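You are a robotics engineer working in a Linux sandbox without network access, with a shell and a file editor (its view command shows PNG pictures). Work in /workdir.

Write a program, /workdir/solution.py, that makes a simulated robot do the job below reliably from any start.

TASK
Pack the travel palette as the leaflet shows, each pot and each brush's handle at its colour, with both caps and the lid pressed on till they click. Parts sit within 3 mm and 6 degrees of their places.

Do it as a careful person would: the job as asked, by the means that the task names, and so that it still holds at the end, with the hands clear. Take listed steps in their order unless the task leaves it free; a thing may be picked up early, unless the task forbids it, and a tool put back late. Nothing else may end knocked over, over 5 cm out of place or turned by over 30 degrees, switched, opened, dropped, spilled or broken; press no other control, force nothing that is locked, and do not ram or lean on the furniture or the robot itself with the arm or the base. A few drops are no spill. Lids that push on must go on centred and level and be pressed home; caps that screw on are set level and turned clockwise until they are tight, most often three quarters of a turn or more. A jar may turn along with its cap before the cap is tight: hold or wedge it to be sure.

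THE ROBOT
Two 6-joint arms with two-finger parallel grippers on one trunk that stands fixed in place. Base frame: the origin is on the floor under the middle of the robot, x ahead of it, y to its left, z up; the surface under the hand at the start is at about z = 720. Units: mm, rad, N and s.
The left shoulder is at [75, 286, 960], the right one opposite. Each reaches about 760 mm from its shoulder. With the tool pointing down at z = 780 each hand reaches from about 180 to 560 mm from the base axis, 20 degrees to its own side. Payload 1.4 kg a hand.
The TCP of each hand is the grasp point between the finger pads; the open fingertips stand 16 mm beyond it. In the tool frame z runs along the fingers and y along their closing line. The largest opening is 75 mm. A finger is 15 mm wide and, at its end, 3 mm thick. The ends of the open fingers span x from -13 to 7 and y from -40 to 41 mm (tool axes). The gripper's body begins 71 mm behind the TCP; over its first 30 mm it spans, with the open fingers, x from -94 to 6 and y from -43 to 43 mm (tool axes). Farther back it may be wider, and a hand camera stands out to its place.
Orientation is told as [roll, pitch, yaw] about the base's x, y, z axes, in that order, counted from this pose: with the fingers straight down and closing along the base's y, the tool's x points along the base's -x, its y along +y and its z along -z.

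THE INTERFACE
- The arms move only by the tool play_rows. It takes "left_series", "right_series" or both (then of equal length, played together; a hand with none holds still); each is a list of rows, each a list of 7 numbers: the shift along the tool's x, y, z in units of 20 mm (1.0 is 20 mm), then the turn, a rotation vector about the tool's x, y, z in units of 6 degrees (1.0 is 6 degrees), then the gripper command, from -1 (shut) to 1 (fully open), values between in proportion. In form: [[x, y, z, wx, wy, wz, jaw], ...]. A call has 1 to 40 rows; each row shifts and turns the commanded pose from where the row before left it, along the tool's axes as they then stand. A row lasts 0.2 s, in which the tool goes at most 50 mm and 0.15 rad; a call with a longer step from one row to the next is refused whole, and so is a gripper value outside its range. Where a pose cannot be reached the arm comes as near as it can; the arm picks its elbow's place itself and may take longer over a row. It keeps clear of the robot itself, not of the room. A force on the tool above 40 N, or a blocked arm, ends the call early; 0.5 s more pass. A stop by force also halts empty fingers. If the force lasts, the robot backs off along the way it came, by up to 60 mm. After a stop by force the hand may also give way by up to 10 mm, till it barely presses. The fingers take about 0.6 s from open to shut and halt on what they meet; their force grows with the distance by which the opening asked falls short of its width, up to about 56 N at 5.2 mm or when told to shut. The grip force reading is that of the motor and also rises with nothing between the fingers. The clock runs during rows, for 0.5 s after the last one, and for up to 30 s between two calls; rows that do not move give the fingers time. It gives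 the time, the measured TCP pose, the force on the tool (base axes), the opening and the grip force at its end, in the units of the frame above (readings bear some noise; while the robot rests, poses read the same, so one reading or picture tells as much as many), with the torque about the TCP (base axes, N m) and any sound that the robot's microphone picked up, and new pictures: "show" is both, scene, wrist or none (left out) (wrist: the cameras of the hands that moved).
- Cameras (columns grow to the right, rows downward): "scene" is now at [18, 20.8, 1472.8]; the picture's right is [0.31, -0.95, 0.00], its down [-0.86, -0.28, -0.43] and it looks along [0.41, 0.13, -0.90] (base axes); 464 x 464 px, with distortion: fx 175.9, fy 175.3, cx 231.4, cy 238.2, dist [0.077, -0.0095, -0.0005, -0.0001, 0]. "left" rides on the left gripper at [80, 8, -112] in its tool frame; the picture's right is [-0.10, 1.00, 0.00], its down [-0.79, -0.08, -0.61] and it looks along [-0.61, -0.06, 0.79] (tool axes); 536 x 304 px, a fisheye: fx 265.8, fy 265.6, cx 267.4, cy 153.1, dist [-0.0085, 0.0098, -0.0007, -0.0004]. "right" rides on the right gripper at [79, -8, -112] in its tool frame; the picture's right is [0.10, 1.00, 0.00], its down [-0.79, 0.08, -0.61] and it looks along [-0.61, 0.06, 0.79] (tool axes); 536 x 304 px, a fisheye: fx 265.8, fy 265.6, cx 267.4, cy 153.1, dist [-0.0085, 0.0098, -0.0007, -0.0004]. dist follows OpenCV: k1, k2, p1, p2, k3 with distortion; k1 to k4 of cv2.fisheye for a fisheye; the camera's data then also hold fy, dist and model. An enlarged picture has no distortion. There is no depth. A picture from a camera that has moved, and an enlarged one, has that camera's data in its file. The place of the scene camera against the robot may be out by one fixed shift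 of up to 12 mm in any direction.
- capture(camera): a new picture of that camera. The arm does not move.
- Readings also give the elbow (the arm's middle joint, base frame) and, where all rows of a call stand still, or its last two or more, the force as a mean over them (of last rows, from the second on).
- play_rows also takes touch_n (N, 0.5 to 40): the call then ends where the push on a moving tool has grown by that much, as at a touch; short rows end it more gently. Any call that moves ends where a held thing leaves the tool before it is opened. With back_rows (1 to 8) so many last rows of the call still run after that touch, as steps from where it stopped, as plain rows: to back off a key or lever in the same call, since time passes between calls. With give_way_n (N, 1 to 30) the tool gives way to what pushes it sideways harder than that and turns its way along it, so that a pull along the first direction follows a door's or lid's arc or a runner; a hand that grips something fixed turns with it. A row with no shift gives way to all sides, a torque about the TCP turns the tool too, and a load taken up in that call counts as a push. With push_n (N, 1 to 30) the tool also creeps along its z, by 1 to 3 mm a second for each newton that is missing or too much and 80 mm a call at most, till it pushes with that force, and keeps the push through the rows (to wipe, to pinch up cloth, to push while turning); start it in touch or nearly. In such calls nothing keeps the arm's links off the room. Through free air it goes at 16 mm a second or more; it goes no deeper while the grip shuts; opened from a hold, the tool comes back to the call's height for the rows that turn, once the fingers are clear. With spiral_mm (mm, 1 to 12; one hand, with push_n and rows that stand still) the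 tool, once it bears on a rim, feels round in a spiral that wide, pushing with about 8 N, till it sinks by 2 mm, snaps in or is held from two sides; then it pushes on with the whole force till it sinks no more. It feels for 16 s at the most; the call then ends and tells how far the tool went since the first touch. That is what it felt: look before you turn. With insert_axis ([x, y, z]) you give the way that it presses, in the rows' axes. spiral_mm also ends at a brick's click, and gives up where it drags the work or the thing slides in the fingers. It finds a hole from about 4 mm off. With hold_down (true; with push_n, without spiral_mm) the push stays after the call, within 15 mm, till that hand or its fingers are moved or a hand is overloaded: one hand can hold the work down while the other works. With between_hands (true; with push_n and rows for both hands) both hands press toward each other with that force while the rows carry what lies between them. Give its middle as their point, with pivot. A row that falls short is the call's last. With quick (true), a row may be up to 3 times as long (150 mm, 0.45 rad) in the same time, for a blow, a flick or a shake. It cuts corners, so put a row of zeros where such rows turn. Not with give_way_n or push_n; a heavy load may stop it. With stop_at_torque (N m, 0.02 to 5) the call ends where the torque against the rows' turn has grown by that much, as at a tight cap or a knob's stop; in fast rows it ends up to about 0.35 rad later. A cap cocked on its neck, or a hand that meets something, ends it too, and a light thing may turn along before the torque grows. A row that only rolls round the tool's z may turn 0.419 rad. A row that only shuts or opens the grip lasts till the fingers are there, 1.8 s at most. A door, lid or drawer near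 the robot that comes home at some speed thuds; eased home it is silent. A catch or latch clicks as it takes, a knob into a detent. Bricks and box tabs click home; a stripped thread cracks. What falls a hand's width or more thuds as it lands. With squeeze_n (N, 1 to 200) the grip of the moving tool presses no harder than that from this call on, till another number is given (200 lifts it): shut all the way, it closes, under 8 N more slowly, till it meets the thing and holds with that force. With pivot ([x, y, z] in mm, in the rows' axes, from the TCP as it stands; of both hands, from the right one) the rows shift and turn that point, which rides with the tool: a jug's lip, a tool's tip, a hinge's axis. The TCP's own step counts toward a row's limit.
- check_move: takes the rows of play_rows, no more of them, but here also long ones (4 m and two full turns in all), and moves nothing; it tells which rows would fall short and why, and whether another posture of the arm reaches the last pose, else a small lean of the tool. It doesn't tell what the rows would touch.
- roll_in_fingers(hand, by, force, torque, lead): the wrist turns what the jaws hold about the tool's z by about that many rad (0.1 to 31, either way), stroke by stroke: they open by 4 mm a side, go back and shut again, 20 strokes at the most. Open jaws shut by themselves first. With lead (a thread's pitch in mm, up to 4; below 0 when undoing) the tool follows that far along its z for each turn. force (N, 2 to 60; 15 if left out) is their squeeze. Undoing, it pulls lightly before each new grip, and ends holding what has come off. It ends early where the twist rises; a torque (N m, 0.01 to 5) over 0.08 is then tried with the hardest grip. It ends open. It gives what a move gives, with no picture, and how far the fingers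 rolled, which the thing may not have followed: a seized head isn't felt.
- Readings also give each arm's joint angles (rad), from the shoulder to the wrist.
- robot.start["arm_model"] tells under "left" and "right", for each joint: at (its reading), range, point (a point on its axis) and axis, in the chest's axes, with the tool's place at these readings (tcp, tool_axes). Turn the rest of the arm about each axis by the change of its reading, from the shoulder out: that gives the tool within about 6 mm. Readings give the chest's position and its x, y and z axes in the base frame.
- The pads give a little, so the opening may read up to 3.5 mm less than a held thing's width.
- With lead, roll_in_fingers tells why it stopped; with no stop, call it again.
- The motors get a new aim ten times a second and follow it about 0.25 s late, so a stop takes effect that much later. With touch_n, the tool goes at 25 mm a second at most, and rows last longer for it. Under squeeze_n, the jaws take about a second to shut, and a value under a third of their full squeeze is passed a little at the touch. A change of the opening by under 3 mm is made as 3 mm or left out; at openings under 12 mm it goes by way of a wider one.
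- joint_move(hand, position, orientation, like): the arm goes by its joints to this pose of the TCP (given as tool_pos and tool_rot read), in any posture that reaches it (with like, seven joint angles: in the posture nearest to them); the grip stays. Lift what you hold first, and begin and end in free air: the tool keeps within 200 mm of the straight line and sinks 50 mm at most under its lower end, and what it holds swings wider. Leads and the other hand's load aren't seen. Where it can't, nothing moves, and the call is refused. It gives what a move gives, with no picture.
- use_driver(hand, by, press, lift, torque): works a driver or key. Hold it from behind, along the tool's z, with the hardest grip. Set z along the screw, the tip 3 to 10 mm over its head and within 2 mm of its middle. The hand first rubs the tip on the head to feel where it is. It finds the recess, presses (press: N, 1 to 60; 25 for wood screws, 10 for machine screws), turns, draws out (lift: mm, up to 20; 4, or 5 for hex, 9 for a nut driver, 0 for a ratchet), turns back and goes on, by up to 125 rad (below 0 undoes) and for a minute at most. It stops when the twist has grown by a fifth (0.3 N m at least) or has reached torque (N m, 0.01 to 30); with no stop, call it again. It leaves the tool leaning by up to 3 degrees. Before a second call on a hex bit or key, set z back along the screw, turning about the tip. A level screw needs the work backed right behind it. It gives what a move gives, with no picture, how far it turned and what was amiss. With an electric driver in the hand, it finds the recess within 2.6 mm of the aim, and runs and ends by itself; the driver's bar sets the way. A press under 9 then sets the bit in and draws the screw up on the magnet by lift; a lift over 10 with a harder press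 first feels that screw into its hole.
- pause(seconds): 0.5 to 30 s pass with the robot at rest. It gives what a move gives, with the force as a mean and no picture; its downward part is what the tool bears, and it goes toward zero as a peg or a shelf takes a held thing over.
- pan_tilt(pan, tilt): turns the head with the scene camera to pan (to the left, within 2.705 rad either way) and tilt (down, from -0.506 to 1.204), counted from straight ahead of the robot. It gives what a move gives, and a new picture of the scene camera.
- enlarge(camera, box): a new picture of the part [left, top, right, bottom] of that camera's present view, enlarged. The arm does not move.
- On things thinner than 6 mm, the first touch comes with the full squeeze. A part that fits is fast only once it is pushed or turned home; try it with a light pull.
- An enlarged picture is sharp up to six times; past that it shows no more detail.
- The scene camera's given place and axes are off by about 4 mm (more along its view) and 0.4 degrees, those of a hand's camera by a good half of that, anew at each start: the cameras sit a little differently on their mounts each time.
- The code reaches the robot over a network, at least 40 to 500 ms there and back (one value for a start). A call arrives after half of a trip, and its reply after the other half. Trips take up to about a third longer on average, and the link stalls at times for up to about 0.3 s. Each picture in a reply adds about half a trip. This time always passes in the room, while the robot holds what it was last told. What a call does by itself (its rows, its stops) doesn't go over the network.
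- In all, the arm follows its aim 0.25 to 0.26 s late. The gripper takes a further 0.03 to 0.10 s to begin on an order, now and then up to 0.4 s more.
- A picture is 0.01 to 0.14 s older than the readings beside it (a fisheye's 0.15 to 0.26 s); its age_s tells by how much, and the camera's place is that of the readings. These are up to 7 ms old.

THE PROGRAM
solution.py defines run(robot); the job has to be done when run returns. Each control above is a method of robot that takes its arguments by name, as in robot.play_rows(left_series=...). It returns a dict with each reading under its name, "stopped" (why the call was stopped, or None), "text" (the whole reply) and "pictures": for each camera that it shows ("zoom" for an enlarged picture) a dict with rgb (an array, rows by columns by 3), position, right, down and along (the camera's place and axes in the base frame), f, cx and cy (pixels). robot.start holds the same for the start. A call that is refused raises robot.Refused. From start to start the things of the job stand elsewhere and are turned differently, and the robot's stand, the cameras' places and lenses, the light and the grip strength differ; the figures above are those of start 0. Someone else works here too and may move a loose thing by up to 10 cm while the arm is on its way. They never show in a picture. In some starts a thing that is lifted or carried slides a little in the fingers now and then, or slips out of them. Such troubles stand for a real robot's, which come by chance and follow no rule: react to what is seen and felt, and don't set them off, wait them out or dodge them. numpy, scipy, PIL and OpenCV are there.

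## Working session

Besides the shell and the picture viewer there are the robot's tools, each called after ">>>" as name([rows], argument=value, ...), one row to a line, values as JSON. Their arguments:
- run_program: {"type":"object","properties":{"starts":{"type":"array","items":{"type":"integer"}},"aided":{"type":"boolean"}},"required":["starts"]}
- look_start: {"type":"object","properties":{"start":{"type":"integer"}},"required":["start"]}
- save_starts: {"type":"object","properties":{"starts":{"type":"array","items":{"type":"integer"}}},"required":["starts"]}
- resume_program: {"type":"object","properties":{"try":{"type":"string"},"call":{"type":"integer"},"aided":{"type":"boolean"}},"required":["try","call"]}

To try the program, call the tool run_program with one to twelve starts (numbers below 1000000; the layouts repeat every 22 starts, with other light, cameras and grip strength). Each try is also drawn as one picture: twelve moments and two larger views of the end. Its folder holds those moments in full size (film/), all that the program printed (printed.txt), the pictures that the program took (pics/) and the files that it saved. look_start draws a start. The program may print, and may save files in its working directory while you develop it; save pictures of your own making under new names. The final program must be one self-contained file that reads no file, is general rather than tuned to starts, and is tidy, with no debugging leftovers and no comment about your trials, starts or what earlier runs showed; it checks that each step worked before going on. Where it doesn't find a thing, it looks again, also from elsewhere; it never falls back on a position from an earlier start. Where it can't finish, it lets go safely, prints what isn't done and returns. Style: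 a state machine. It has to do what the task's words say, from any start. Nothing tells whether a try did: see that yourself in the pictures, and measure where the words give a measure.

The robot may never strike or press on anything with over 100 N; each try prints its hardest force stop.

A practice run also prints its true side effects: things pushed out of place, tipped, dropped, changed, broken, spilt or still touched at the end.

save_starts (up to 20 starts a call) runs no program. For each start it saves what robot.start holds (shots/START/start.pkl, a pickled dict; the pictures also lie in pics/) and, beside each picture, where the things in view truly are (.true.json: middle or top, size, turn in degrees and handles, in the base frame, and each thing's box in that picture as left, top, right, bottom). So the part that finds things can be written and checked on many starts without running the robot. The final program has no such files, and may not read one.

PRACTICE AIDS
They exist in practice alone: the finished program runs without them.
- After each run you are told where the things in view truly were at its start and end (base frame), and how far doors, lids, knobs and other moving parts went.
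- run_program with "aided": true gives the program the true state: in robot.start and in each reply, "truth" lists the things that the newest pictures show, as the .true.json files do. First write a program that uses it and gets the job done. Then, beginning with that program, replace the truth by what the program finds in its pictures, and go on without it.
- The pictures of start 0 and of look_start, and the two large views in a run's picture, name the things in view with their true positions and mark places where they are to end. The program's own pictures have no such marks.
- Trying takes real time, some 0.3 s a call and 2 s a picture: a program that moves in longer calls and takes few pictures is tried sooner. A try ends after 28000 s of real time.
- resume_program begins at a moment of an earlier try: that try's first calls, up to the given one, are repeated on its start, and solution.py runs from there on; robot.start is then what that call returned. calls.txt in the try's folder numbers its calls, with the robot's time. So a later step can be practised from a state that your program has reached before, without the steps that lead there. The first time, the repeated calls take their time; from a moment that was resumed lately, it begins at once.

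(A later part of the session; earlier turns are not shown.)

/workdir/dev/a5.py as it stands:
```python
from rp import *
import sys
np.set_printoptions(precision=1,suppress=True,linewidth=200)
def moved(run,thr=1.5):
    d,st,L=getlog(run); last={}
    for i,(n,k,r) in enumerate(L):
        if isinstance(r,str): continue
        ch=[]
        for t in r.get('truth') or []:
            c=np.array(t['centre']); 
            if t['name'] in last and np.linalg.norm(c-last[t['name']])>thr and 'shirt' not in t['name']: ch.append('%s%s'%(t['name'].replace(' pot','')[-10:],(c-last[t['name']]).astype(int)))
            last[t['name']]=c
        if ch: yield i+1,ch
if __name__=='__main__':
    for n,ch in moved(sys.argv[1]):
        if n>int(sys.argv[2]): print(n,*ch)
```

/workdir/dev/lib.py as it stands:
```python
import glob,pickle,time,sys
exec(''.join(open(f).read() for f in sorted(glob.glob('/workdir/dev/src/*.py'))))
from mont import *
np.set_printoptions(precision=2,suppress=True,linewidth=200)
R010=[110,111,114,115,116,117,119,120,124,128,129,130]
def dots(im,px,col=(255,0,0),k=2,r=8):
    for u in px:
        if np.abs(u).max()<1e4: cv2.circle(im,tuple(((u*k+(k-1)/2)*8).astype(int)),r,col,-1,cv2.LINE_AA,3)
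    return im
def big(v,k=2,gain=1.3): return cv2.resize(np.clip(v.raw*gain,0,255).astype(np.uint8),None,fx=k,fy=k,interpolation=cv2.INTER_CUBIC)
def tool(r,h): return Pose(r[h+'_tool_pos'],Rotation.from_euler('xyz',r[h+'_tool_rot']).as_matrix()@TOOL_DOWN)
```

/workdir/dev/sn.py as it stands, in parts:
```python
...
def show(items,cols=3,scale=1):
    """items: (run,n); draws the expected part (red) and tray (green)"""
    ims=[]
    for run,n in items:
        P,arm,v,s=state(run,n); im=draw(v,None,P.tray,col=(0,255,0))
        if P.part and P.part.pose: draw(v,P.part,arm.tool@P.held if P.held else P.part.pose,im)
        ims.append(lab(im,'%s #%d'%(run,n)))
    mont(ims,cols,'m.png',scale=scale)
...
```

>>> run_program(starts=[13,1,5,20,4,11], aided=true)

```text
start 13: the program ran to its end; ended at 1364 s after 881 calls; force stops 0; side effects: none; picture: runs/016_start13/film.png
truly, at the start (base frame, mm): cobalt blue pot middle [350.0, -265.0, 745.0], turned -90.0 degrees; lamp black pot middle [534.0, -335.0, 747.0], turned 95.0 degrees; sap green pot middle [415.0, -332.0, 747.0], turned -90.0 degrees; cadmium red pot middle [480.0, -265.0, 747.0], turned -90.0 degrees; titanium white pot middle [350.0, -332.0, 745.0], turned -90.0 degrees; burnt sienna pot middle [415.0, -265.0, 747.0], turned -90.0 degrees; raw sienna pot middle [543.0, -252.0, 747.0], turned -91.0 degrees; lemon yellow pot middle [480.0, -332.0, 747.0], turned -90.0 degrees; short flat brush middle [408.0, -166.0, 749.0], turned -90.0 degrees; fan blender brush middle [407.0, -119.0, 749.0], turned -90.0 degrees; sable brush middle [408.0, -211.0, 749.0], turned -90.0 degrees; blue pot cap middle [285.0, -265.0, 735.0], turned -90.0 degrees; white pot cap middle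 [285.0, -332.0, 735.0], turned -90.0 degrees; travel palette lid middle [415.0, 395.0, 753.0], turned 0.0 degrees; palette tray middle [415.0, 80.0, 742.0], turned -90.0 degrees; palette board middle [415.0, 80.0, 735.0], turned -90.0 degrees
truly, at the end (base frame, mm): cobalt blue pot middle [485.0, 197.0, 749.0], turned -150.0 degrees; lamp black pot middle [485.0, 142.0, 751.0], turned -158.0 degrees; sap green pot middle [484.0, 89.0, 751.0], turned -54.0 degrees; cadmium red pot middle [486.0, 35.0, 751.0], turned -54.0 degrees; titanium white pot middle [335.0, 197.0, 749.0], turned -31.0 degrees; burnt sienna pot middle [335.0, 143.0, 751.0], turned -66.0 degrees; raw sienna pot middle [336.0, 90.0, 751.0], turned -66.0 degrees; lemon yellow pot middle [336.0, 35.0, 751.0], turned -42.0 degrees; short flat brush middle [409.0, -11.0, 748.0], turned -89.0 degrees; fan blender brush middle [407.0, -119.0, 749.0], turned -90.0 degrees; sable brush middle [408.0, -211.0, 749.0], turned -90.0 degrees; blue pot cap middle [485.0, 197.0, 764.0], turned 27.0 degrees; white pot cap middle [335.0, 197.0, 764.0], turned 102.0 degrees; travel palette lid middle [415.0, 395.0, 753.0], turned 0.0 degrees; folded blue t-shirt middle [434.0, -564.0, 749.0], turned -89.0 degrees; folded blue t-shirt middle [451.0, -559.0, 729.0], turned -91.0 degrees
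Trouble in lift_again: the cobalt blue pot doesn't go into its place
Trouble in grasp: the fingers met something by the blue pot cap
Trouble in grasp: the short flat brush isn't between the fingers
Not done: short flat brush, fan blender brush, sable brush, lid
END calls 881 time 1363 cpu 70 packed 10

start 1: the program ran to its end; ended at 836 s after 530 calls; force stops 0; side effects: none; picture: runs/016_start1/film.png
truly, at the start (base frame, mm): cobalt blue pot middle [350.0, -265.0, 745.0], turned -90.0 degrees; lamp black pot middle [545.0, -332.0, 747.0], turned -90.0 degrees; sap green pot middle [415.0, -332.0, 747.0], turned -90.0 degrees; cadmium red pot middle [480.0, -265.0, 747.0], turned -90.0 degrees; titanium white pot middle [350.0, -332.0, 745.0], turned -90.0 degrees; burnt sienna pot middle [415.0, -265.0, 747.0], turned -90.0 degrees; raw sienna pot middle [569.0, -278.0, 747.0], turned -173.0 degrees; lemon yellow pot middle [480.0, -332.0, 747.0], turned -90.0 degrees; short flat brush middle [408.0, -166.0, 749.0], turned -90.0 degrees; fan blender brush middle [407.0, -119.0, 749.0], turned -90.0 degrees; sable brush middle [408.0, -211.0, 749.0], turned -90.0 degrees; blue pot cap middle [285.0, -265.0, 735.0], turned -90.0 degrees; white pot cap middle [241.0, -346.0, 732.0], turned -152.0 degrees; travel palette lid middle [389.0, 436.0, 752.0], turned -4.0 degrees; palette tray middle [415.0, 80.0, 742.0], turned -90.0 degrees; palette board middle [415.0, 80.0, 735.0], turned -90.0 degrees
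truly, at the end (base frame, mm): cobalt blue pot middle [489.0, 202.0, 749.0], turned -7.0 degrees; lamp black pot middle [491.0, 149.0, 751.0], turned 66.0 degrees; sap green pot middle [490.0, 96.0, 751.0], turned -54.0 degrees; cadmium red pot middle [490.0, 41.0, 751.0], turned -54.0 degrees; titanium white pot middle [340.0, 202.0, 749.0], turned -31.0 degrees; burnt sienna pot middle [340.0, 148.0, 751.0], turned -66.0 degrees; raw sienna pot middle [341.0, 95.0, 751.0], turned -136.0 degrees; lemon yellow pot middle [340.0, 39.0, 751.0], turned -42.0 degrees; short flat brush middle [413.0, -5.0, 748.0], turned -90.0 degrees; fan blender brush middle [407.0, -119.0, 749.0], turned -90.0 degrees; sable brush middle [408.0, -211.0, 749.0], turned -90.0 degrees; blue pot cap middle [489.0, 202.0, 764.0], turned 30.0 degrees; white pot cap middle [340.0, 202.0, 764.0], turned -80.0 degrees; travel palette lid middle [389.0, 436.0, 752.0], turned -4.0 degrees; folded blue t-shirt middle [434.0, -564.0, 749.0], turned -89.0 degrees
Not done: short flat brush, fan blender brush, sable brush, lid
END calls 530 time 836 cpu 57 packed 10

start 5: the program ran to its end; ended at 865 s after 622 calls; force stops 0; side effects: none; picture: runs/016_start5/film.png
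truly, at the start (base frame, mm): cobalt blue pot middle [347.0, -278.0, 745.0], turned 93.0 degrees; lamp black pot middle [626.0, -354.0, 737.0], turned 84.0 degrees; sap green pot middle [415.0, -332.0, 747.0], turned -90.0 degrees; cadmium red pot middle [480.0, -265.0, 747.0], turned -90.0 degrees; titanium white pot middle [350.0, -332.0, 745.0], turned -90.0 degrees; burnt sienna pot middle [415.0, -265.0, 747.0], turned -90.0 degrees; raw sienna pot middle [617.0, -264.0, 738.0], turned -120.0 degrees; lemon yellow pot middle [480.0, -332.0, 747.0], turned -90.0 degrees; short flat brush middle [408.0, -166.0, 749.0], turned -90.0 degrees; fan blender brush middle [407.0, -119.0, 749.0], turned -90.0 degrees; sable brush middle [408.0, -211.0, 749.0], turned -90.0 degrees; blue pot cap middle [266.0, -242.0, 735.0], turned 147.0 degrees; white pot cap middle [285.0, -332.0, 735.0], turned -90.0 degrees; travel palette lid middle [415.0, 395.0, 753.0], turned 0.0 degrees; palette tray middle [415.0, 80.0, 742.0], turned -90.0 degrees; palette board middle [415.0, 80.0, 735.0], turned -90.0 degrees
truly, at the end (base frame, mm): cobalt blue pot middle [490.0, 204.0, 749.0], turned -148.0 degrees; lamp black pot middle [491.0, 148.0, 751.0], turned 70.0 degrees; sap green pot middle [490.0, 95.0, 751.0], turned -54.0 degrees; cadmium red pot middle [490.0, 42.0, 751.0], turned -54.0 degrees; titanium white pot middle [339.0, 203.0, 749.0], turned -32.0 degrees; burnt sienna pot middle [340.0, 150.0, 751.0], turned -65.0 degrees; raw sienna pot middle [341.0, 95.0, 751.0], turned -73.0 degrees; lemon yellow pot middle [340.0, 42.0, 751.0], turned -42.0 degrees; short flat brush middle [416.0, -4.0, 748.0], turned -90.0 degrees; fan blender brush middle [413.0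, -30.0, 748.0], turned -90.0 degrees; sable brush middle [417.0, -57.0, 748.0], turned -90.0 degrees; blue pot cap middle [490.0, 204.0, 764.0], turned -139.0 degrees; white pot cap middle [339.0, 203.0, 764.0], turned 102.0 degrees; travel palette lid middle [415.0, 81.0, 771.0], turned -90.0 degrees
Trouble in carry: the part slipped out of the right hand
Trouble in carry: the part slipped out of the right hand
END calls 622 time 865 cpu 72 packed 14

start 20: the program ran to its end; ended at 999 s after 708 calls; force stops 0; side effects: none; picture: runs/016_start20/film.png
truly, at the start (base frame, mm): cobalt blue pot middle [300.0, -65.0, 745.0], turned -90.0 degrees; lamp black pot middle [507.0, -138.0, 747.0], turned -89.0 degrees; sap green pot middle [365.0, -132.0, 747.0], turned -90.0 degrees; cadmium red pot middle [430.0, -65.0, 747.0], turned -90.0 degrees; titanium white pot middle [300.0, -132.0, 745.0], turned -90.0 degrees; burnt sienna pot middle [365.0, -65.0, 747.0], turned -90.0 degrees; raw sienna pot middle [568.0, -63.0, 737.0], turned 84.0 degrees; lemon yellow pot middle [430.0, -132.0, 747.0], turned -90.0 degrees; short flat brush middle [358.0, 34.0, 749.0], turned -90.0 degrees; fan blender brush middle [357.0, 81.0, 749.0], turned -90.0 degrees; sable brush middle [358.0, -11.0, 749.0], turned -90.0 degrees; blue pot cap middle [195.0, -60.0, 733.0], turned -60.0 degrees; white pot cap middle [235.0, -132.0, 735.0], turned -90.0 degrees; travel palette lid middle [365.0, 595.0, 753.0], turned 0.0 degrees; palette tray middle [365.0, 280.0, 742.0], turned -90.0 degrees; palette board middle [365.0, 280.0, 735.0], turned -90.0 degrees
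truly, at the end (base frame, mm): cobalt blue pot middle [441.0, 401.0, 749.0], turned -80.0 degrees; lamp black pot middle [441.0, 347.0, 751.0], turned -41.0 degrees; sap green pot middle [439.0, 293.0, 751.0], turned -30.0 degrees; cadmium red pot middle [441.0, 240.0, 751.0], turned -6.0 degrees; titanium white pot middle [289.0, 402.0, 749.0], turned 18.0 degrees; burnt sienna pot middle [290.0, 347.0, 751.0], turned 6.0 degrees; raw sienna pot middle [289.0, 294.0, 751.0], turned -169.0 degrees; lemon yellow pot middle [289.0, 241.0, 751.0], turned -102.0 degrees; short flat brush middle [364.0, 194.0, 748.0], turned -90.0 degrees; fan blender brush middle [357.0, 81.0, 749.0], turned -90.0 degrees; sable brush middle [358.0, -11.0, 749.0], turned -90.0 degrees; blue pot cap middle [441.0, 401.0, 764.0], turned -127.0 degrees; white pot cap middle [289.0, 402.0, 764.0], turned -102.0 degrees; travel palette lid middle [365.0, 595.0, 753.0], turned 0.0 degrees
Trouble in lift_again: the blue pot cap doesn't go into its place
Trouble in grasp: the blue pot cap isn't between the fingers
Not done: short flat brush, fan blender brush, sable brush, lid
END calls 708 time 999 cpu 110 packed 10

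start 4: the program ran to its end; ended at 937 s after 634 calls; force stops 0; side effects: none; picture: runs/016_start4/film.png
truly, at the start (base frame, mm): cobalt blue pot middle [450.0, -115.0, 745.0], turned -90.0 degrees; lamp black pot middle [645.0, -182.0, 747.0], turned -90.0 degrees; sap green pot middle [515.0, -182.0, 747.0], turned -90.0 degrees; cadmium red pot middle [580.0, -115.0, 747.0], turned -90.0 degrees; titanium white pot middle [467.0, -196.0, 745.0], turned 86.0 degrees; burnt sienna pot middle [515.0, -115.0, 747.0], turned -90.0 degrees; raw sienna pot middle [714.0, -85.0, 738.0], turned -163.0 degrees; lemon yellow pot middle [580.0, -182.0, 747.0], turned -90.0 degrees; short flat brush middle [508.0, -16.0, 749.0], turned -90.0 degrees; fan blender brush middle [507.0, 31.0, 749.0], turned -90.0 degrees; sable brush middle [508.0, -61.0, 749.0], turned -90.0 degrees; blue pot cap middle [366.0, -99.0, 735.0], turned 30.0 degrees; white pot cap middle [355.0, -205.0, 732.0], turned -13.0 degrees; travel palette lid middle [515.0, 545.0, 753.0], turned 0.0 degrees; palette tray middle [515.0, 230.0, 742.0], turned -90.0 degrees; palette board middle [515.0, 230.0, 735.0], turned -90.0 degrees
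truly, at the end (base frame, mm): cobalt blue pot middle [591.0, 352.0, 749.0], turned -78.0 degrees; lamp black pot middle [590.0, 299.0, 751.0], turned -30.0 degrees; sap green pot middle [591.0, 245.0, 751.0], turned -6.0 degrees; cadmium red pot middle [591.0, 191.0, 751.0], turned 19.0 degrees; titanium white pot middle [439.0, 352.0, 749.0], turned -152.0 degrees; burnt sienna pot middle [441.0, 299.0, 751.0], turned -29.0 degrees; raw sienna pot middle [441.0, 245.0, 751.0], turned -91.0 degrees; lemon yellow pot middle [441.0, 190.0, 751.0], turned 30.0 degrees; short flat brush middle [512.0, 145.0, 748.0], turned -90.0 degrees; fan blender brush middle [507.0, 31.0, 749.0], turned -90.0 degrees; sable brush middle [508.0, -61.0, 749.0], turned -90.0 degrees; blue pot cap middle [591.0, 352.0, 764.0], turned 90.0 degrees; white pot cap middle [439.0, 352.0, 764.0], turned 65.0 degrees; travel palette lid middle [515.0, 545.0, 753.0], turned 0.0 degrees
Not done: short flat brush, fan blender brush, sable brush, lid
END calls 634 time 936 cpu 67 packed 10

start 11: the program ran to its end; ended at 855 s after 623 calls; force stops 0; side effects: none; picture: runs/016_start11/film.png
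truly, at the start (base frame, mm): cobalt blue pot middle [300.0, -115.0, 745.0], turned -90.0 degrees; lamp black pot middle [495.0, -182.0, 747.0], turned -90.0 degrees; sap green pot middle [348.0, -207.0, 747.0], turned 0.0 degrees; cadmium red pot middle [430.0, -115.0, 747.0], turned -90.0 degrees; titanium white pot middle [300.0, -182.0, 745.0], turned -90.0 degrees; burnt sienna pot middle [365.0, -115.0, 747.0], turned -90.0 degrees; raw sienna pot middle [518.0, -85.0, 747.0], turned 166.0 degrees; lemon yellow pot middle [401.0, -182.0, 747.0], turned -165.0 degrees; short flat brush middle [358.0, -16.0, 749.0], turned -90.0 degrees; fan blender brush middle [357.0, 31.0, 749.0], turned -90.0 degrees; sable brush middle [358.0, -61.0, 749.0], turned -90.0 degrees; blue pot cap middle [194.0, -121.0, 733.0], turned -93.0 degrees; white pot cap middle [235.0, -182.0, 735.0], turned -90.0 degrees; travel palette lid middle [365.0, 545.0, 753.0], turned 0.0 degrees; palette tray middle [365.0, 230.0, 742.0], turned -90.0 degrees; palette board middle [365.0, 230.0, 735.0], turned -90.0 degrees
truly, at the end (base frame, mm): cobalt blue pot middle [424.0, 342.0, 749.0], turned -20.0 degrees; lamp black pot middle [423.0, 289.0, 751.0], turned -42.0 degrees; sap green pot middle [422.0, 234.0, 751.0], turned 59.0 degrees; cadmium red pot middle [420.0, 180.0, 751.0], turned -6.0 degrees; titanium white pot middle [273.0, 343.0, 749.0], turned 29.0 degrees; burnt sienna pot middle [272.0, 289.0, 751.0], turned -90.0 degrees; raw sienna pot middle [272.0, 236.0, 751.0], turned -157.0 degrees; lemon yellow pot middle [272.0, 182.0, 751.0], turned -130.0 degrees; short flat brush middle [345.0, 134.0, 748.0], turned -91.0 degrees; fan blender brush middle [344.0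, 109.0, 748.0], turned -90.0 degrees; sable brush middle [344.0, 83.0, 748.0], turned -91.0 degrees; blue pot cap middle [424.0, 342.0, 764.0], turned -94.0 degrees; white pot cap middle [273.0, 343.0, 764.0], turned -102.0 degrees; travel palette lid middle [347.0, 220.0, 771.0], turned -90.0 degrees; folded blue t-shirt middle [384.0, -414.0, 749.0], turned -89.0 degrees
END calls 623 time 855 cpu 62 packed 14
```

```bash
cd /workdir/runs; grep -n "PLAN short" 016_start4/debug.txt | head -3; awk '/PLAN short/{f=1} f' 016_start4/debug.txt | head -32 | cut -c1-170; grep -h "VERIFY.*brush" 016_start{1,20,5,11}/debug.txt | cut -c1-100 | awk 'NR%4==1'
```

```text
193:#580 861s PLAN short flat brush left 0/14>0/14 final
#580 861s PLAN short flat brush left 0/14>0/14 final
  #582 track A0 s0.90 c0.02 [ 0.3 -0.2 -0. ] z749.2 tilt90
  #585 track A0 s0.88 c0.30 [ 1.8 -1.4  0. ] z749.2 tilt90
  #587 lower from [0. 0.] to [ 1.   0.2 -0.2 -0.3  0.1] gap 0.0 F 0.3
  #588 grasp open 9.4 [ 0.1 -0.  -0.8  0.1 -0.  -0. ]
  #590 inspect 1 held [ 0.4 -0.1 -0.8  0.1  0.1 -0.1] to go [ -1.    0.6 -27.1  -0.5   0.   -0.2] misfit 1.3
  #595 inspect 1 held [ 0.3 -0.  -0.5  0.1  0.  -0.1] to go [ -0.2  -0.6 -10.9  -0.1  -0.3  -0.1] misfit 0.7
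  #600 lower from [-0.2 -0.6] to [-1.5 -0.1  0.2  0.5 -0.1] gap 0.5 F 0.5
  #605 track A1 s0.98 c-0.01 [3.8 0.9 0.2] z748.2 tilt90
  #605 VERIFY short flat brush NOT [3.8 0.9 0.2 0.  0.  0.2]
  #607 track A1 s0.96 c0.40 [-6.2 -1.5 -6.6] z741.6 tilt86
#607 SEEK short flat brush choose
  #609 track A1 s0.99 c0.48 [ 0.9 -0.5 -1.8] z739.8 tilt83
#609 SEEK short flat brush choose
  #611 track A1 s0.99 c0.49 [-0.  -0.  -0.3] z739.5 tilt83
#611 SEEK short flat brush choose
  #613 track A1 s0.98 c0.48 [ 0.1 -0.  -0.3] z739.2 tilt83
#613 SEEK short flat brush choose
  #615 track A1 s0.98 c0.49 [-0.1  0.   0.1] z739.3 tilt83
#615 SEEK short flat brush choose
  #617 track A1 s0.98 c0.48 [0.  0.  0.1] z739.5 tilt83
#617 SEEK short flat brush choose
  #619 track A1 s0.99 c0.49 [ 0. -0.  0.] z739.5 tilt83
#619 SEEK short flat brush choose
  #621 track A1 s0.98 c0.48 [-0.6  0.  -0. ] z739.5 tilt82
#621 SEEK short flat brush choose
  #623 track A1 s0.98 c0.50 [ 0.2 -0.  -0.2] z739.3 tilt82
#623 SEEK short flat brush choose
  #625 track A1 s0.97 c0.49 [-0.1 -0.  -0.1] z739.2 tilt82
#625 SEEK short flat brush choose
  #627 track A1 s0.97 c0.48 [-0.1  0.1  0.1] z739.2 tilt82
#627 SEEK short flat brush choose
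  #501 VERIFY short flat brush NOT [ 1.9  0.1  0.2  0.   0.  -0.3]
  #547 VERIFY fan blender brush ok [-0.2  0.7 -0.  -0.  -0.3 -0.2]
  #460 VERIFY fan blender brush ok [ 0.3  0.5 -0.   0.  -0.7  0.7]
```

```bash
cd /workdir/dev && OMP_NUM_THREADS=1 python sn.py 016_start4 585 595 605 607 609 2>&1 | tail -3
```

```text
(no output)
```

View /workdir/pics/m.png

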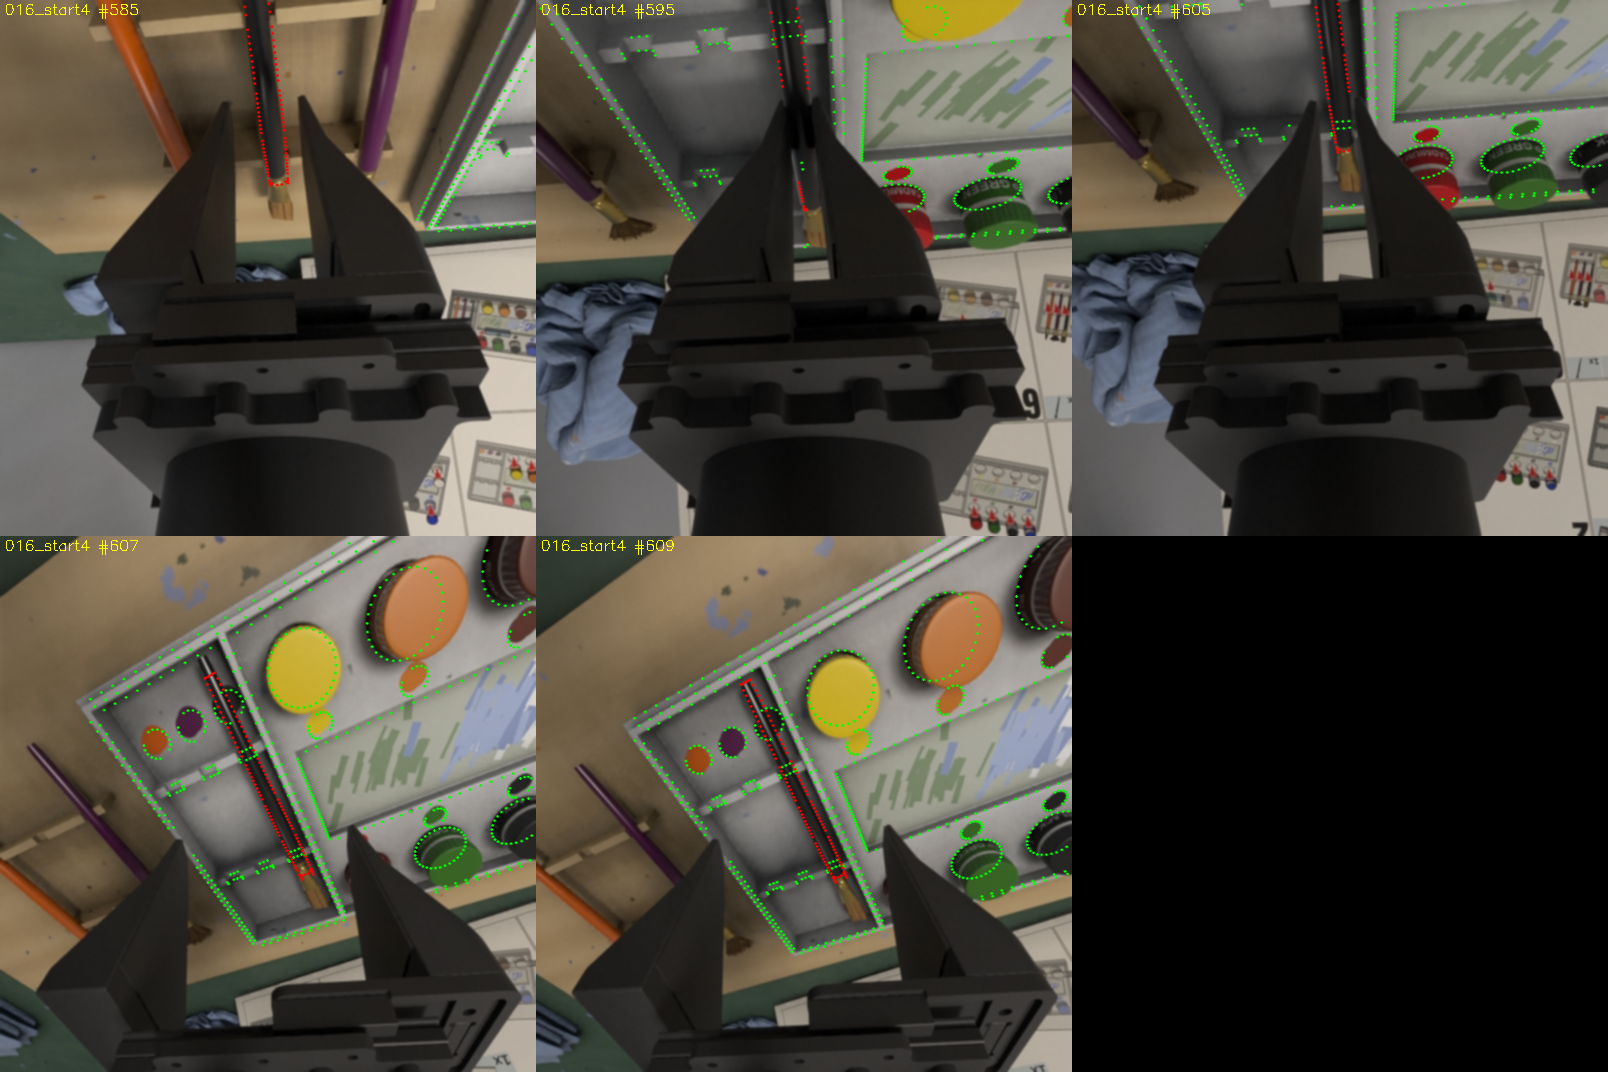

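```bash
cd /workdir/runs && awk '/PLAN cobalt/{f=1} /PLAN lemon/{f=0} f' 016_start13/debug.txt | cut -c1-150 | head -48; cd ../dev; python a5.py 016_start13 0 | grep -i "tray" | cut -c1-150 | head
```

```text
#237 379s PLAN cobalt blue pot right 12/0>36/0 [275.1  -2.5 747.2]
  #239 track A0 s0.78 c0.73 [-0.5  0.2 -0. ] z747.2 tilt0
  #242 track A0 s0.86 c0.69 [ 0.4  0.2 -0. ] z747.2 tilt0
  #245 lower from [0. 0.] to [-0.5 -0.1  0.   0.   0. ] gap 0.6 F 0.1
  #246 grasp open 32.5 [-0.7  0.  -0.4  0.  -0.1 -0.2]
  #248 inspect 1 held [-0.7  0.1 -0.4  0.2  0.3 -0.2] to go [ -3.1  -5.1 -30.1  -0.2   0.3  -0.3] misfit 6.3
  #255 lower from [0.4 1.3] to [ 0.3  0.2  0.2 -0.1  0. ] gap 7.2 F 3.6
  #260 track A1 s0.86 c0.70 [ 1.7  1.8 -0. ] z747.2 tilt0
#261 422s PLAN cobalt blue pot left 0/-9>48/-10 final
  #263 track A1 s0.80 c0.76 [0.1 0.3 0. ] z747.2 tilt0
  #266 track A0 s0.75 c0.75 [-2.2 -0.9 -0. ] z747.2 tilt0
  #268 lower from [0. 0.] to [ 0.6 -0.5 -0.1 -0.1 -0. ] gap 0.5 F 0.3
  #269 grasp open 33.1 [-1.   0.  -0.1 -0.  -0.2  0. ]
  #272 inspect 0 held [-0.3 -0.1  1.3  0.  -0.2  0. ] to go [ -0.5   1.3 -29.9  -0.    0.3   0.3] misfit 1.5
  #278 inspect 0 held [-0.3 -0.1  1.1  0.  -0.2  0. ] to go [ -1.9   0.2 -15.7  -0.    0.2   0. ] misfit 2.0
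  #281 inspect 0 held [-0.2 -0.1  0.9  0.  -0.1  0. ] to go [ -0.2   0.  -13.9   0.1   0.1  -0.1] misfit 0.3
  #286 inspect 0 held [-0.2 -0.1  0.9  0.  -0.1 -0. ] to go [ -0.7  -0.1 -15.7  -0.1   0.1   0.1] misfit 0.8
  #289 inspect 0 held [-0.2 -0.1  0.9 -0.  -0.1 -0. ] to go [ -0.9  -0.1 -15.6  -0.1   0.1   0.1] misfit 1.0
  #294 lower from [-0.5  0.2] to [-1.8  0.3  0.1  0.3 -0.2] gap 9.5 F 2.9
  #299 inspect 0 held [-0.3 -0.1  1.2  0.1 -0.   0. ] to go [  0.7  -0.3 -29.5   0.1  -0.4  -0.2] misfit 1.0
  #299 AGAIN cobalt blue pot
  #305 inspect 0 held [-0.2 -0.1  1.   0.  -0.   0. ] to go [  0.9  -0.2 -14.2  -0.2  -0.2   0. ] misfit 1.1
  #308 inspect 0 held [-0.3 -0.1  1.1  0.   0.   0. ] to go [ -1.5  -0.2 -14.9  -0.    0.   -0. ] misfit 1.5
  #311 inspect 0 held [-0.2 -0.1  1.1  0.   0.1  0. ] to go [ -1.3   0.3 -15.2   0.1  -0.   -0. ] misfit 1.4
  #315 inspect 0 held [-0.2 -0.1  1.   0.   0.2 -0. ] to go [  0.5   0.  -15.6  -0.    0.1   0.1] misfit 0.5
  #320 lower from [-0.2  0.1] to [-0.6  0.2  0.   0.3  0.1] gap 9.4 F 1.9
  #325 inspect 0 held [-0.3 -0.1  1.2  0.   0.1 -0. ] to go [  4.3  -0.9 -29.4  -0.   -0.4   0.1] misfit 4.6
  #325 AGAIN cobalt blue pot
  #329 inspect 0 held [-0.2 -0.1  1.1  0.1  0.2 -0. ] to go [ -1.2   0.2 -15.7   0.   -0.   -0.1] misfit 1.3
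  #332 inspect 0 held [-0.2 -0.1  1.   0.   0.2 -0. ] to go [ -0.2   0.3 -14.1   0.   -0.   -0.1] misfit 0.4
  #335 inspect 0 held [-0.2 -0.1  1.  -0.   0.3 -0. ] to go [ -0.   -0.2 -14.5   0.1  -0.1   0.2] misfit 0.3
  #340 inspect 0 held [-0.2 -0.1  1.  -0.   0.3 -0. ] to go [ -0.4  -0.2 -15.2  -0.1   0.1   0. ] misfit 0.5
  #345 lower from [ 0.1 -0. ] to [-0.8  0.3 -0.   0.2 -0.1] gap 9.3 F 2.1
  #351 inspect 0 held [-0.3 -0.1  1.2  0.   0.2 -0. ] to go [  0.4  -0.7 -29.4  -0.2  -0.4  -0. ] misfit 1.1
  #351 AGAIN cobalt blue pot
  #355 inspect 0 held [-0.2 -0.1  1.1  0.   0.3 -0. ] to go [ -0.6   0.  -14.6  -0.   -0.    0.1] misfit 0.6
  #358 inspect 0 held [-0.1 -0.1  0.9 -0.   0.3 -0. ] to go [ -0.6  -0.2 -15.2   0.1  -0.1   0. ] misfit 0.6
  #361 inspect 0 held [-0.1 -0.1  1.  -0.   0.3 -0. ] to go [  0.1   0.  -13.8   0.   -0.    0.1] misfit 0.1
  #366 inspect 0 held [-0.1 -0.1  1.  -0.   0.3 -0. ] to go [ -2.3   0.2 -16.7   0.    0.1   0. ] misfit 2.4
  #371 lower from [0.4 0.2] to [-0.9  0.   0.   0.4 -0.3] gap 9.1 F 3.0
  #375 inspect 0 held [-0.2 -0.1  1.2  0.   0.3 -0. ] to go [  1.6   1.  -28.2   0.    0.2  -0.3] misfit 2.0
  #375 AGAIN cobalt blue pot
  #379 inspect 0 held [-0.2 -0.1  1.1  0.   0.3 -0. ] to go [ -1.2  -0.2 -14.8  -0.2   0.1   0.1] misfit 1.3
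  #383 inspect 0 held [-0.2 -0.1  1.1 -0.   0.3 -0. ] to go [ -0.1  -0.  -16.   -0.1  -0.3   0.1] misfit 0.1
  #387 inspect 0 held [-0.1 -0.1  0.9 -0.1  0.3 -0. ] to go [ -0.2   0.  -13.1  -0.1   0.    0. ] misfit 0.2
  #390 inspect 0 held [-0.1 -0.1  1.  -0.   0.4 -0. ] to go [ -0.1   0.  -14.5  -0.    0.1   0. ] misfit 0.1
  #397 lower from [-1.9  0. ] to [-1.3 -0.  -0.1  0.3  0. ] gap 9.2 F 1.9
  #402 inspect 0 held [-0.2 -0.1  1.2  0.   0.3 -0. ] to go [  1.1  -3.9 -30.2  -0.2  -0.2   0. ] misfit 4.2
128 lamp black[ 15  -2 -17] sap green[ 5 -2  0] admium red[ 4 -2  0] lette tray[ 5 -1  0]
129 lamp black[-9  2 -6] sap green[-6  0  0] admium red[-5  1  0] lette tray[-6 -1  0]
194 lamp black[-2 -1  1] sap green[-2 -1  0] lette tray[-2 -2  0]
```

```bash
cd /workdir/dev; python a5.py 016_start11 0 | grep -i "tray" | cut -c1-150 | head; grep -c AGAIN ../runs/016*/debug.txt; grep -h "press\|TRAY" ../runs/016_start{11,5,4,1}/debug.txt | cut -c1-100
```

```text
556 obalt blue[-10  -8   4] lamp black[-11  -8   3] sap green[-11  -8   3] admium red[-12  -8   2] nium white[-10  -7   6] rnt sienna[-11  -7   6] raw
558 obalt blue[-6 -3 -1] lamp black[-6 -3  0] sap green[-6 -3  1] admium red[-6 -3  2] nium white[-6 -3  0] rnt sienna[-6 -3  1] raw sienna[-6 -3  2] 
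559 obalt blue[ 6  0 -2] lamp black[ 6  0 -2] sap green[ 6  0 -3] admium red[ 6  0 -3] nium white[ 6  0 -5] rnt sienna[ 6  0 -6] raw sienna[ 5  0 -6] 
560 lamp black[ 1  1 -1] sap green[ 1  1 -1] admium red[ 1  1 -1] nium white[ 1  1 -1] raw sienna[ 1  1 -1] mon yellow[ 1  1 -1] flat brush[ 1  1 -1] 
561 admium red[0 2 0] nder brush[0 2 0] alette lid[0 2 0] lette tray[0 2 0]
567 sap green[-2  1  0] admium red[-3  0  0] nium white[-1  2  0] rnt sienna[-2  2  0] raw sienna[-2  2  0] mon yellow[-2  2  0] flat brush[-3  2  0] 
568 obalt blue[0 2 1] lamp black[0 2 1] sap green[2 1 2] admium red[2 2 2] rnt sienna[1 1 1] raw sienna[2 0 2] mon yellow[2 1 2] flat brush[2 1 2] nde
571 lamp black[-2 -1  0] sap green[-2 -1 -1] admium red[-1 -1 -1] raw sienna[-2  0 -1] mon yellow[-1 -1 -1] flat brush[-1 -1 -1] nder brush[-2 -1 -1] 
575 lamp black[-2 -1 -1] sap green[-2 -1 -1] admium red[-1 -1 -1] nium white[-2 -1 -1] rnt sienna[-1 -1 -1] raw sienna[-2  0 -1] mon yellow[-2 -1  0] 
582 obalt blue[-10   4   3] lamp black[-10   4   2] sap green[-10   4   2] admium red[-10   4   2] nium white[-9  4  8] rnt sienna[-10   5   8] raw si
../runs/016_start1/debug.txt:1
../runs/016_start11/debug.txt:1
../runs/016_start13/debug.txt:13
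../runs/016_start20/debug.txt:6
../runs/016_start4/debug.txt:2
../runs/016_start5/debug.txt:1
  #6 TRAY [358.8 237.5 729. ]
  #291 press True [ 1.8  2.2 -5.9 -0.4 -0.3 -0.2] F 18.1
  #358 press True [-0.8  0.5 -3.3 -0.3  0.6 -0.1] F 15.0
  #540 press True [-2.8 -0.7 -3.2 -0.5  1.  -0.1] F 21.2
  #612 press False [-8.5 -1.3 -7.9 -1.3  2.5 -0.2] F 30.4
  #6 TRAY [417.2  73.9 729. ]
  #413 press True [-2.7 -3.3 -6.2 -1.   0.7 -0.5] F 15.2
  #449 press True [ -8.8   3.5 -19.1  -0.5   3.2  -0.1] F 26.1
  #610 press True [-0.9 -0.8 -4.4 -0.3  0.7 -0. ] F 22.2
  #6 TRAY [513.6 223.8 729. ]
  #546 press True [ 0.3  0.9 -3.1  0.2 -0.   0.1] F 14.6
  #574 press True [-3.7  0.8 -6.5  0.   0.8  0.1] F 15.0
  #6 TRAY [413.1  84.4 729. ]
  #408 press True [ 0.6 -0.5 -3.9 -0.2 -0.3 -0.1] F 22.7
  #465 press True [-2.  -1.5 -4.3  0.2  1.2 -0.1] F 21.4
```

```bash
cd /workdir/dev; awk '/PLAN lid/{f=1} f' ../runs/016_start11/debug.txt | cut -c1-150 | head -40;  awk '/PLAN lid/{f=1} f' ../runs/016_start5/debug.txt | cut -c1-150; OMP_NUM_THREADS=1 python - <<'E'
from sn import *
show([('016_start13',271),('016_start13',289),('016_start13',288)],cols=3)
E
```

```text
#500 711s PLAN lid left 0/0>-89/0 final
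  #502 track A0 s1.00 c0.79 [-2.1 -2.5 -0. ] z769.0 tilt0
  #505 track A0 s0.98 c0.73 [ 0.8 -1.   0.2] z769.2 tilt2
  #509 lower from [0. 0.] to [-0.1 -0.1  0.1 -0.1  0. ] gap 0.3 F -0.2
  #510 grasp open 13.6 [-0.9 -0.  -0.3 -0.  -0.2  0. ]
  #512 inspect 1 held [ 0.1 -0.2 -1.1  0.   1.6 -0. ] to go [  0.2  -4.8 -26.9  -1.3  -0.8  -0.1] misfit 6.2
  #517 inspect 1 held [ 0.2 -0.2 -1.2  0.   1.5 -0. ] to go [  1.   -1.6 -11.1  -0.3  -0.    0.2] misfit 2.8
  #521 inspect 1 held [ 0.2 -0.2 -1.4  0.   1.5 -0. ] to go [ -0.   -1.5 -13.6  -0.2  -0.1   0.2] misfit 2.0
  #525 inspect 1 held [ 1.2  0.4 -3.7  0.   4.   0. ] to go [ -0.3  -2.2 -14.9  -2.7   0.    0.2] misfit 5.0
  #529 inspect 1 held [ 1.2  0.5 -3.9  0.   4.1  0. ] to go [ -0.9  -3.6 -13.6  -1.4   0.2   0.1] misfit 5.1
  #537 lower from [-1.  -2.7] to [-1.4 -2.1 -1.   0.4 -0.2] gap 6.0 F 9.1
   #540 {'heard': 'snap'}
  #540 press True [-2.8 -0.7 -3.2 -0.5  1.  -0.1] F 21.2
  #546 track A1 s0.92 c0.80 [0.6 2.4 5.8] z792.2 tilt5
  #546 VERIFY lid NOT [ 0.6  2.4  5.8  4.5  1.6 -0.5]
#546 768s PLAN lid left -90/0>-89/5 final
  #548 track A1 s0.85 c0.78 [0.5 3.  2.8] z795.0 tilt0
  #551 track A1 s0.96 c0.69 [0.1 4.2 0.4] z795.4 tilt2
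  #554 lower from [0. 0.] to [ 0.   0.1  0.1  0.2 -0.2] gap 0.4 F 0.4
  #555 grasp open 13.3 [ 0.1  0.   0.4 -0.  -0.1  0. ]
  #557 inspect 1 held [-5.8  0.7  2.4  0.   1.4  0. ] to go [-0.7 -2.7 -9.7 -0.7 -1.5 -0.2] misfit 3.9
  #562 inspect 1 held [-5.9  0.8  2.5  0.   1.5  0. ] to go [ 0.2 -3.4 -8.1 -0.3 -0.9 -0.2] misfit 4.3
  #566 inspect 1 held [-5.7  0.8  4.6  0.   5.3  0. ] to go [ 0.3 -2.1 -6.7 -4.1 -0.9 -0.2] misfit 6.8
  #570 inspect 1 held [-5.9  0.8  4.4  0.   4.9  0. ] to go [ 0.4 -3.9 -7.1 -0.  -0.7 -0.2] misfit 4.6
  #574 inspect 1 held [-5.9  0.8  4.3  0.   4.8  0. ] to go [ 0.3 -3.3 -7.1 -0.1 -0.8 -0.2] misfit 4.0
  #579 lower from [ 4.4 -0.5] to [ 4.6  0.2 -0.2 -1.2  0.1] gap 7.7 F -3.4
  #584 inspect 0 held [-5.8  0.8  3.5  0.   4.4  0. ] to go [ 16.4  -2.5 -12.5   0.2  -4.    0.3] misfit 21.3
  #584 AGAIN lid
  #589 inspect 1 held [-5.3  0.8  5.7  0.   8.6  0. ] to go [ 0.1 -2.4 -6.3 -4.2 -1.  -0. ] misfit 7.2
  #593 inspect 1 held [-5.6  0.7  5.8  0.   8.3  0. ] to go [ 0.1 -3.6 -6.  -0.6 -0.7 -0. ] misfit 4.2
  #597 inspect 1 held [-5.7  0.7  6.1  0.   8.2  0. ] to go [ 0.4 -3.1 -6.2 -0.3 -0.6 -0.1] misfit 3.8
  #601 inspect 1 held [-5.9  0.7  6.4  0.   8.2  0. ] to go [ 0.4 -2.8 -6.  -0.4 -0.7 -0.1] misfit 3.6
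  #607 lower from [ 4.7 -0.8] to [ 4.6 -0.2 -0.4 -1.3  0.2] gap 6.4 F -0.1
  #612 press False [-8.5 -1.3 -7.9 -1.3  2.5 -0.2] F 30.4
  #619 track A1 s0.92 c0.70 [-1.3  3.5  8.6] z795.0 tilt0
  #619 VERIFY lid NOT [-1.3  3.5  8.6 -0.  -0.   1. ]
#619 845s PLAN lid left -88/0>-89/0 final
  #621 track A1 s0.94 c0.69 [-0.2 -2.7 -4.3] z790.7 tilt3
The palette is packed.
END calls 623 time 855 cpu 62 packed 14
#586 811s PLAN lid left 0/0>-90/0 final
  #588 track A0 s1.00 c0.78 [-3.2 -1.   0. ] z769.0 tilt0
  #591 track A0 s0.99 c0.74 [ 1.8 -0.3 -0. ] z769.0 tilt0
  #596 lower from [0. 0.] to [-0.8 -0.2 -0.1  0.5 -0. ] gap -0.2 F 0.8
  #597 grasp open 13.7 [ 1.9 -0.  -1.4 -0.   0.5  0. ]
  #599 inspect 1 held [ 0.8  0.1 -0.9  0.   1.2 -0. ] to go [ -1.7   1.2 -23.6  -0.3  -0.7  -0.3] misfit 2.4
  #602 inspect 1 held [ 0.7  0.1 -0.7  0.   1.4 -0. ] to go [ -0.1   0.  -12.1  -0.    0.   -0. ] misfit 0.1
  #607 lower from [-0.1  0. ] to [ 0.1 -0.7 -0.3 -0.   0. ] gap 3.8 F 0.3
   #610 {'heard': 'snap'}
  #610 press True [-0.9 -0.8 -4.4 -0.3  0.7 -0. ] F 22.2
  #618 track A1 s0.97 c0.84 [ 0.2 -2.7  0. ] z786.4 tilt5
  #618 VERIFY lid NOT [ 0.2 -2.7  0.   5.2  0.3 -0.4]
#618 854s PLAN lid left -90/0>-90/5 final
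  #620 track A1 s0.99 c0.78 [-0.2 -1.6  0. ] z786.4 tilt4
The palette is packed.
END calls 622 time 865 cpu 72 packed 14
```

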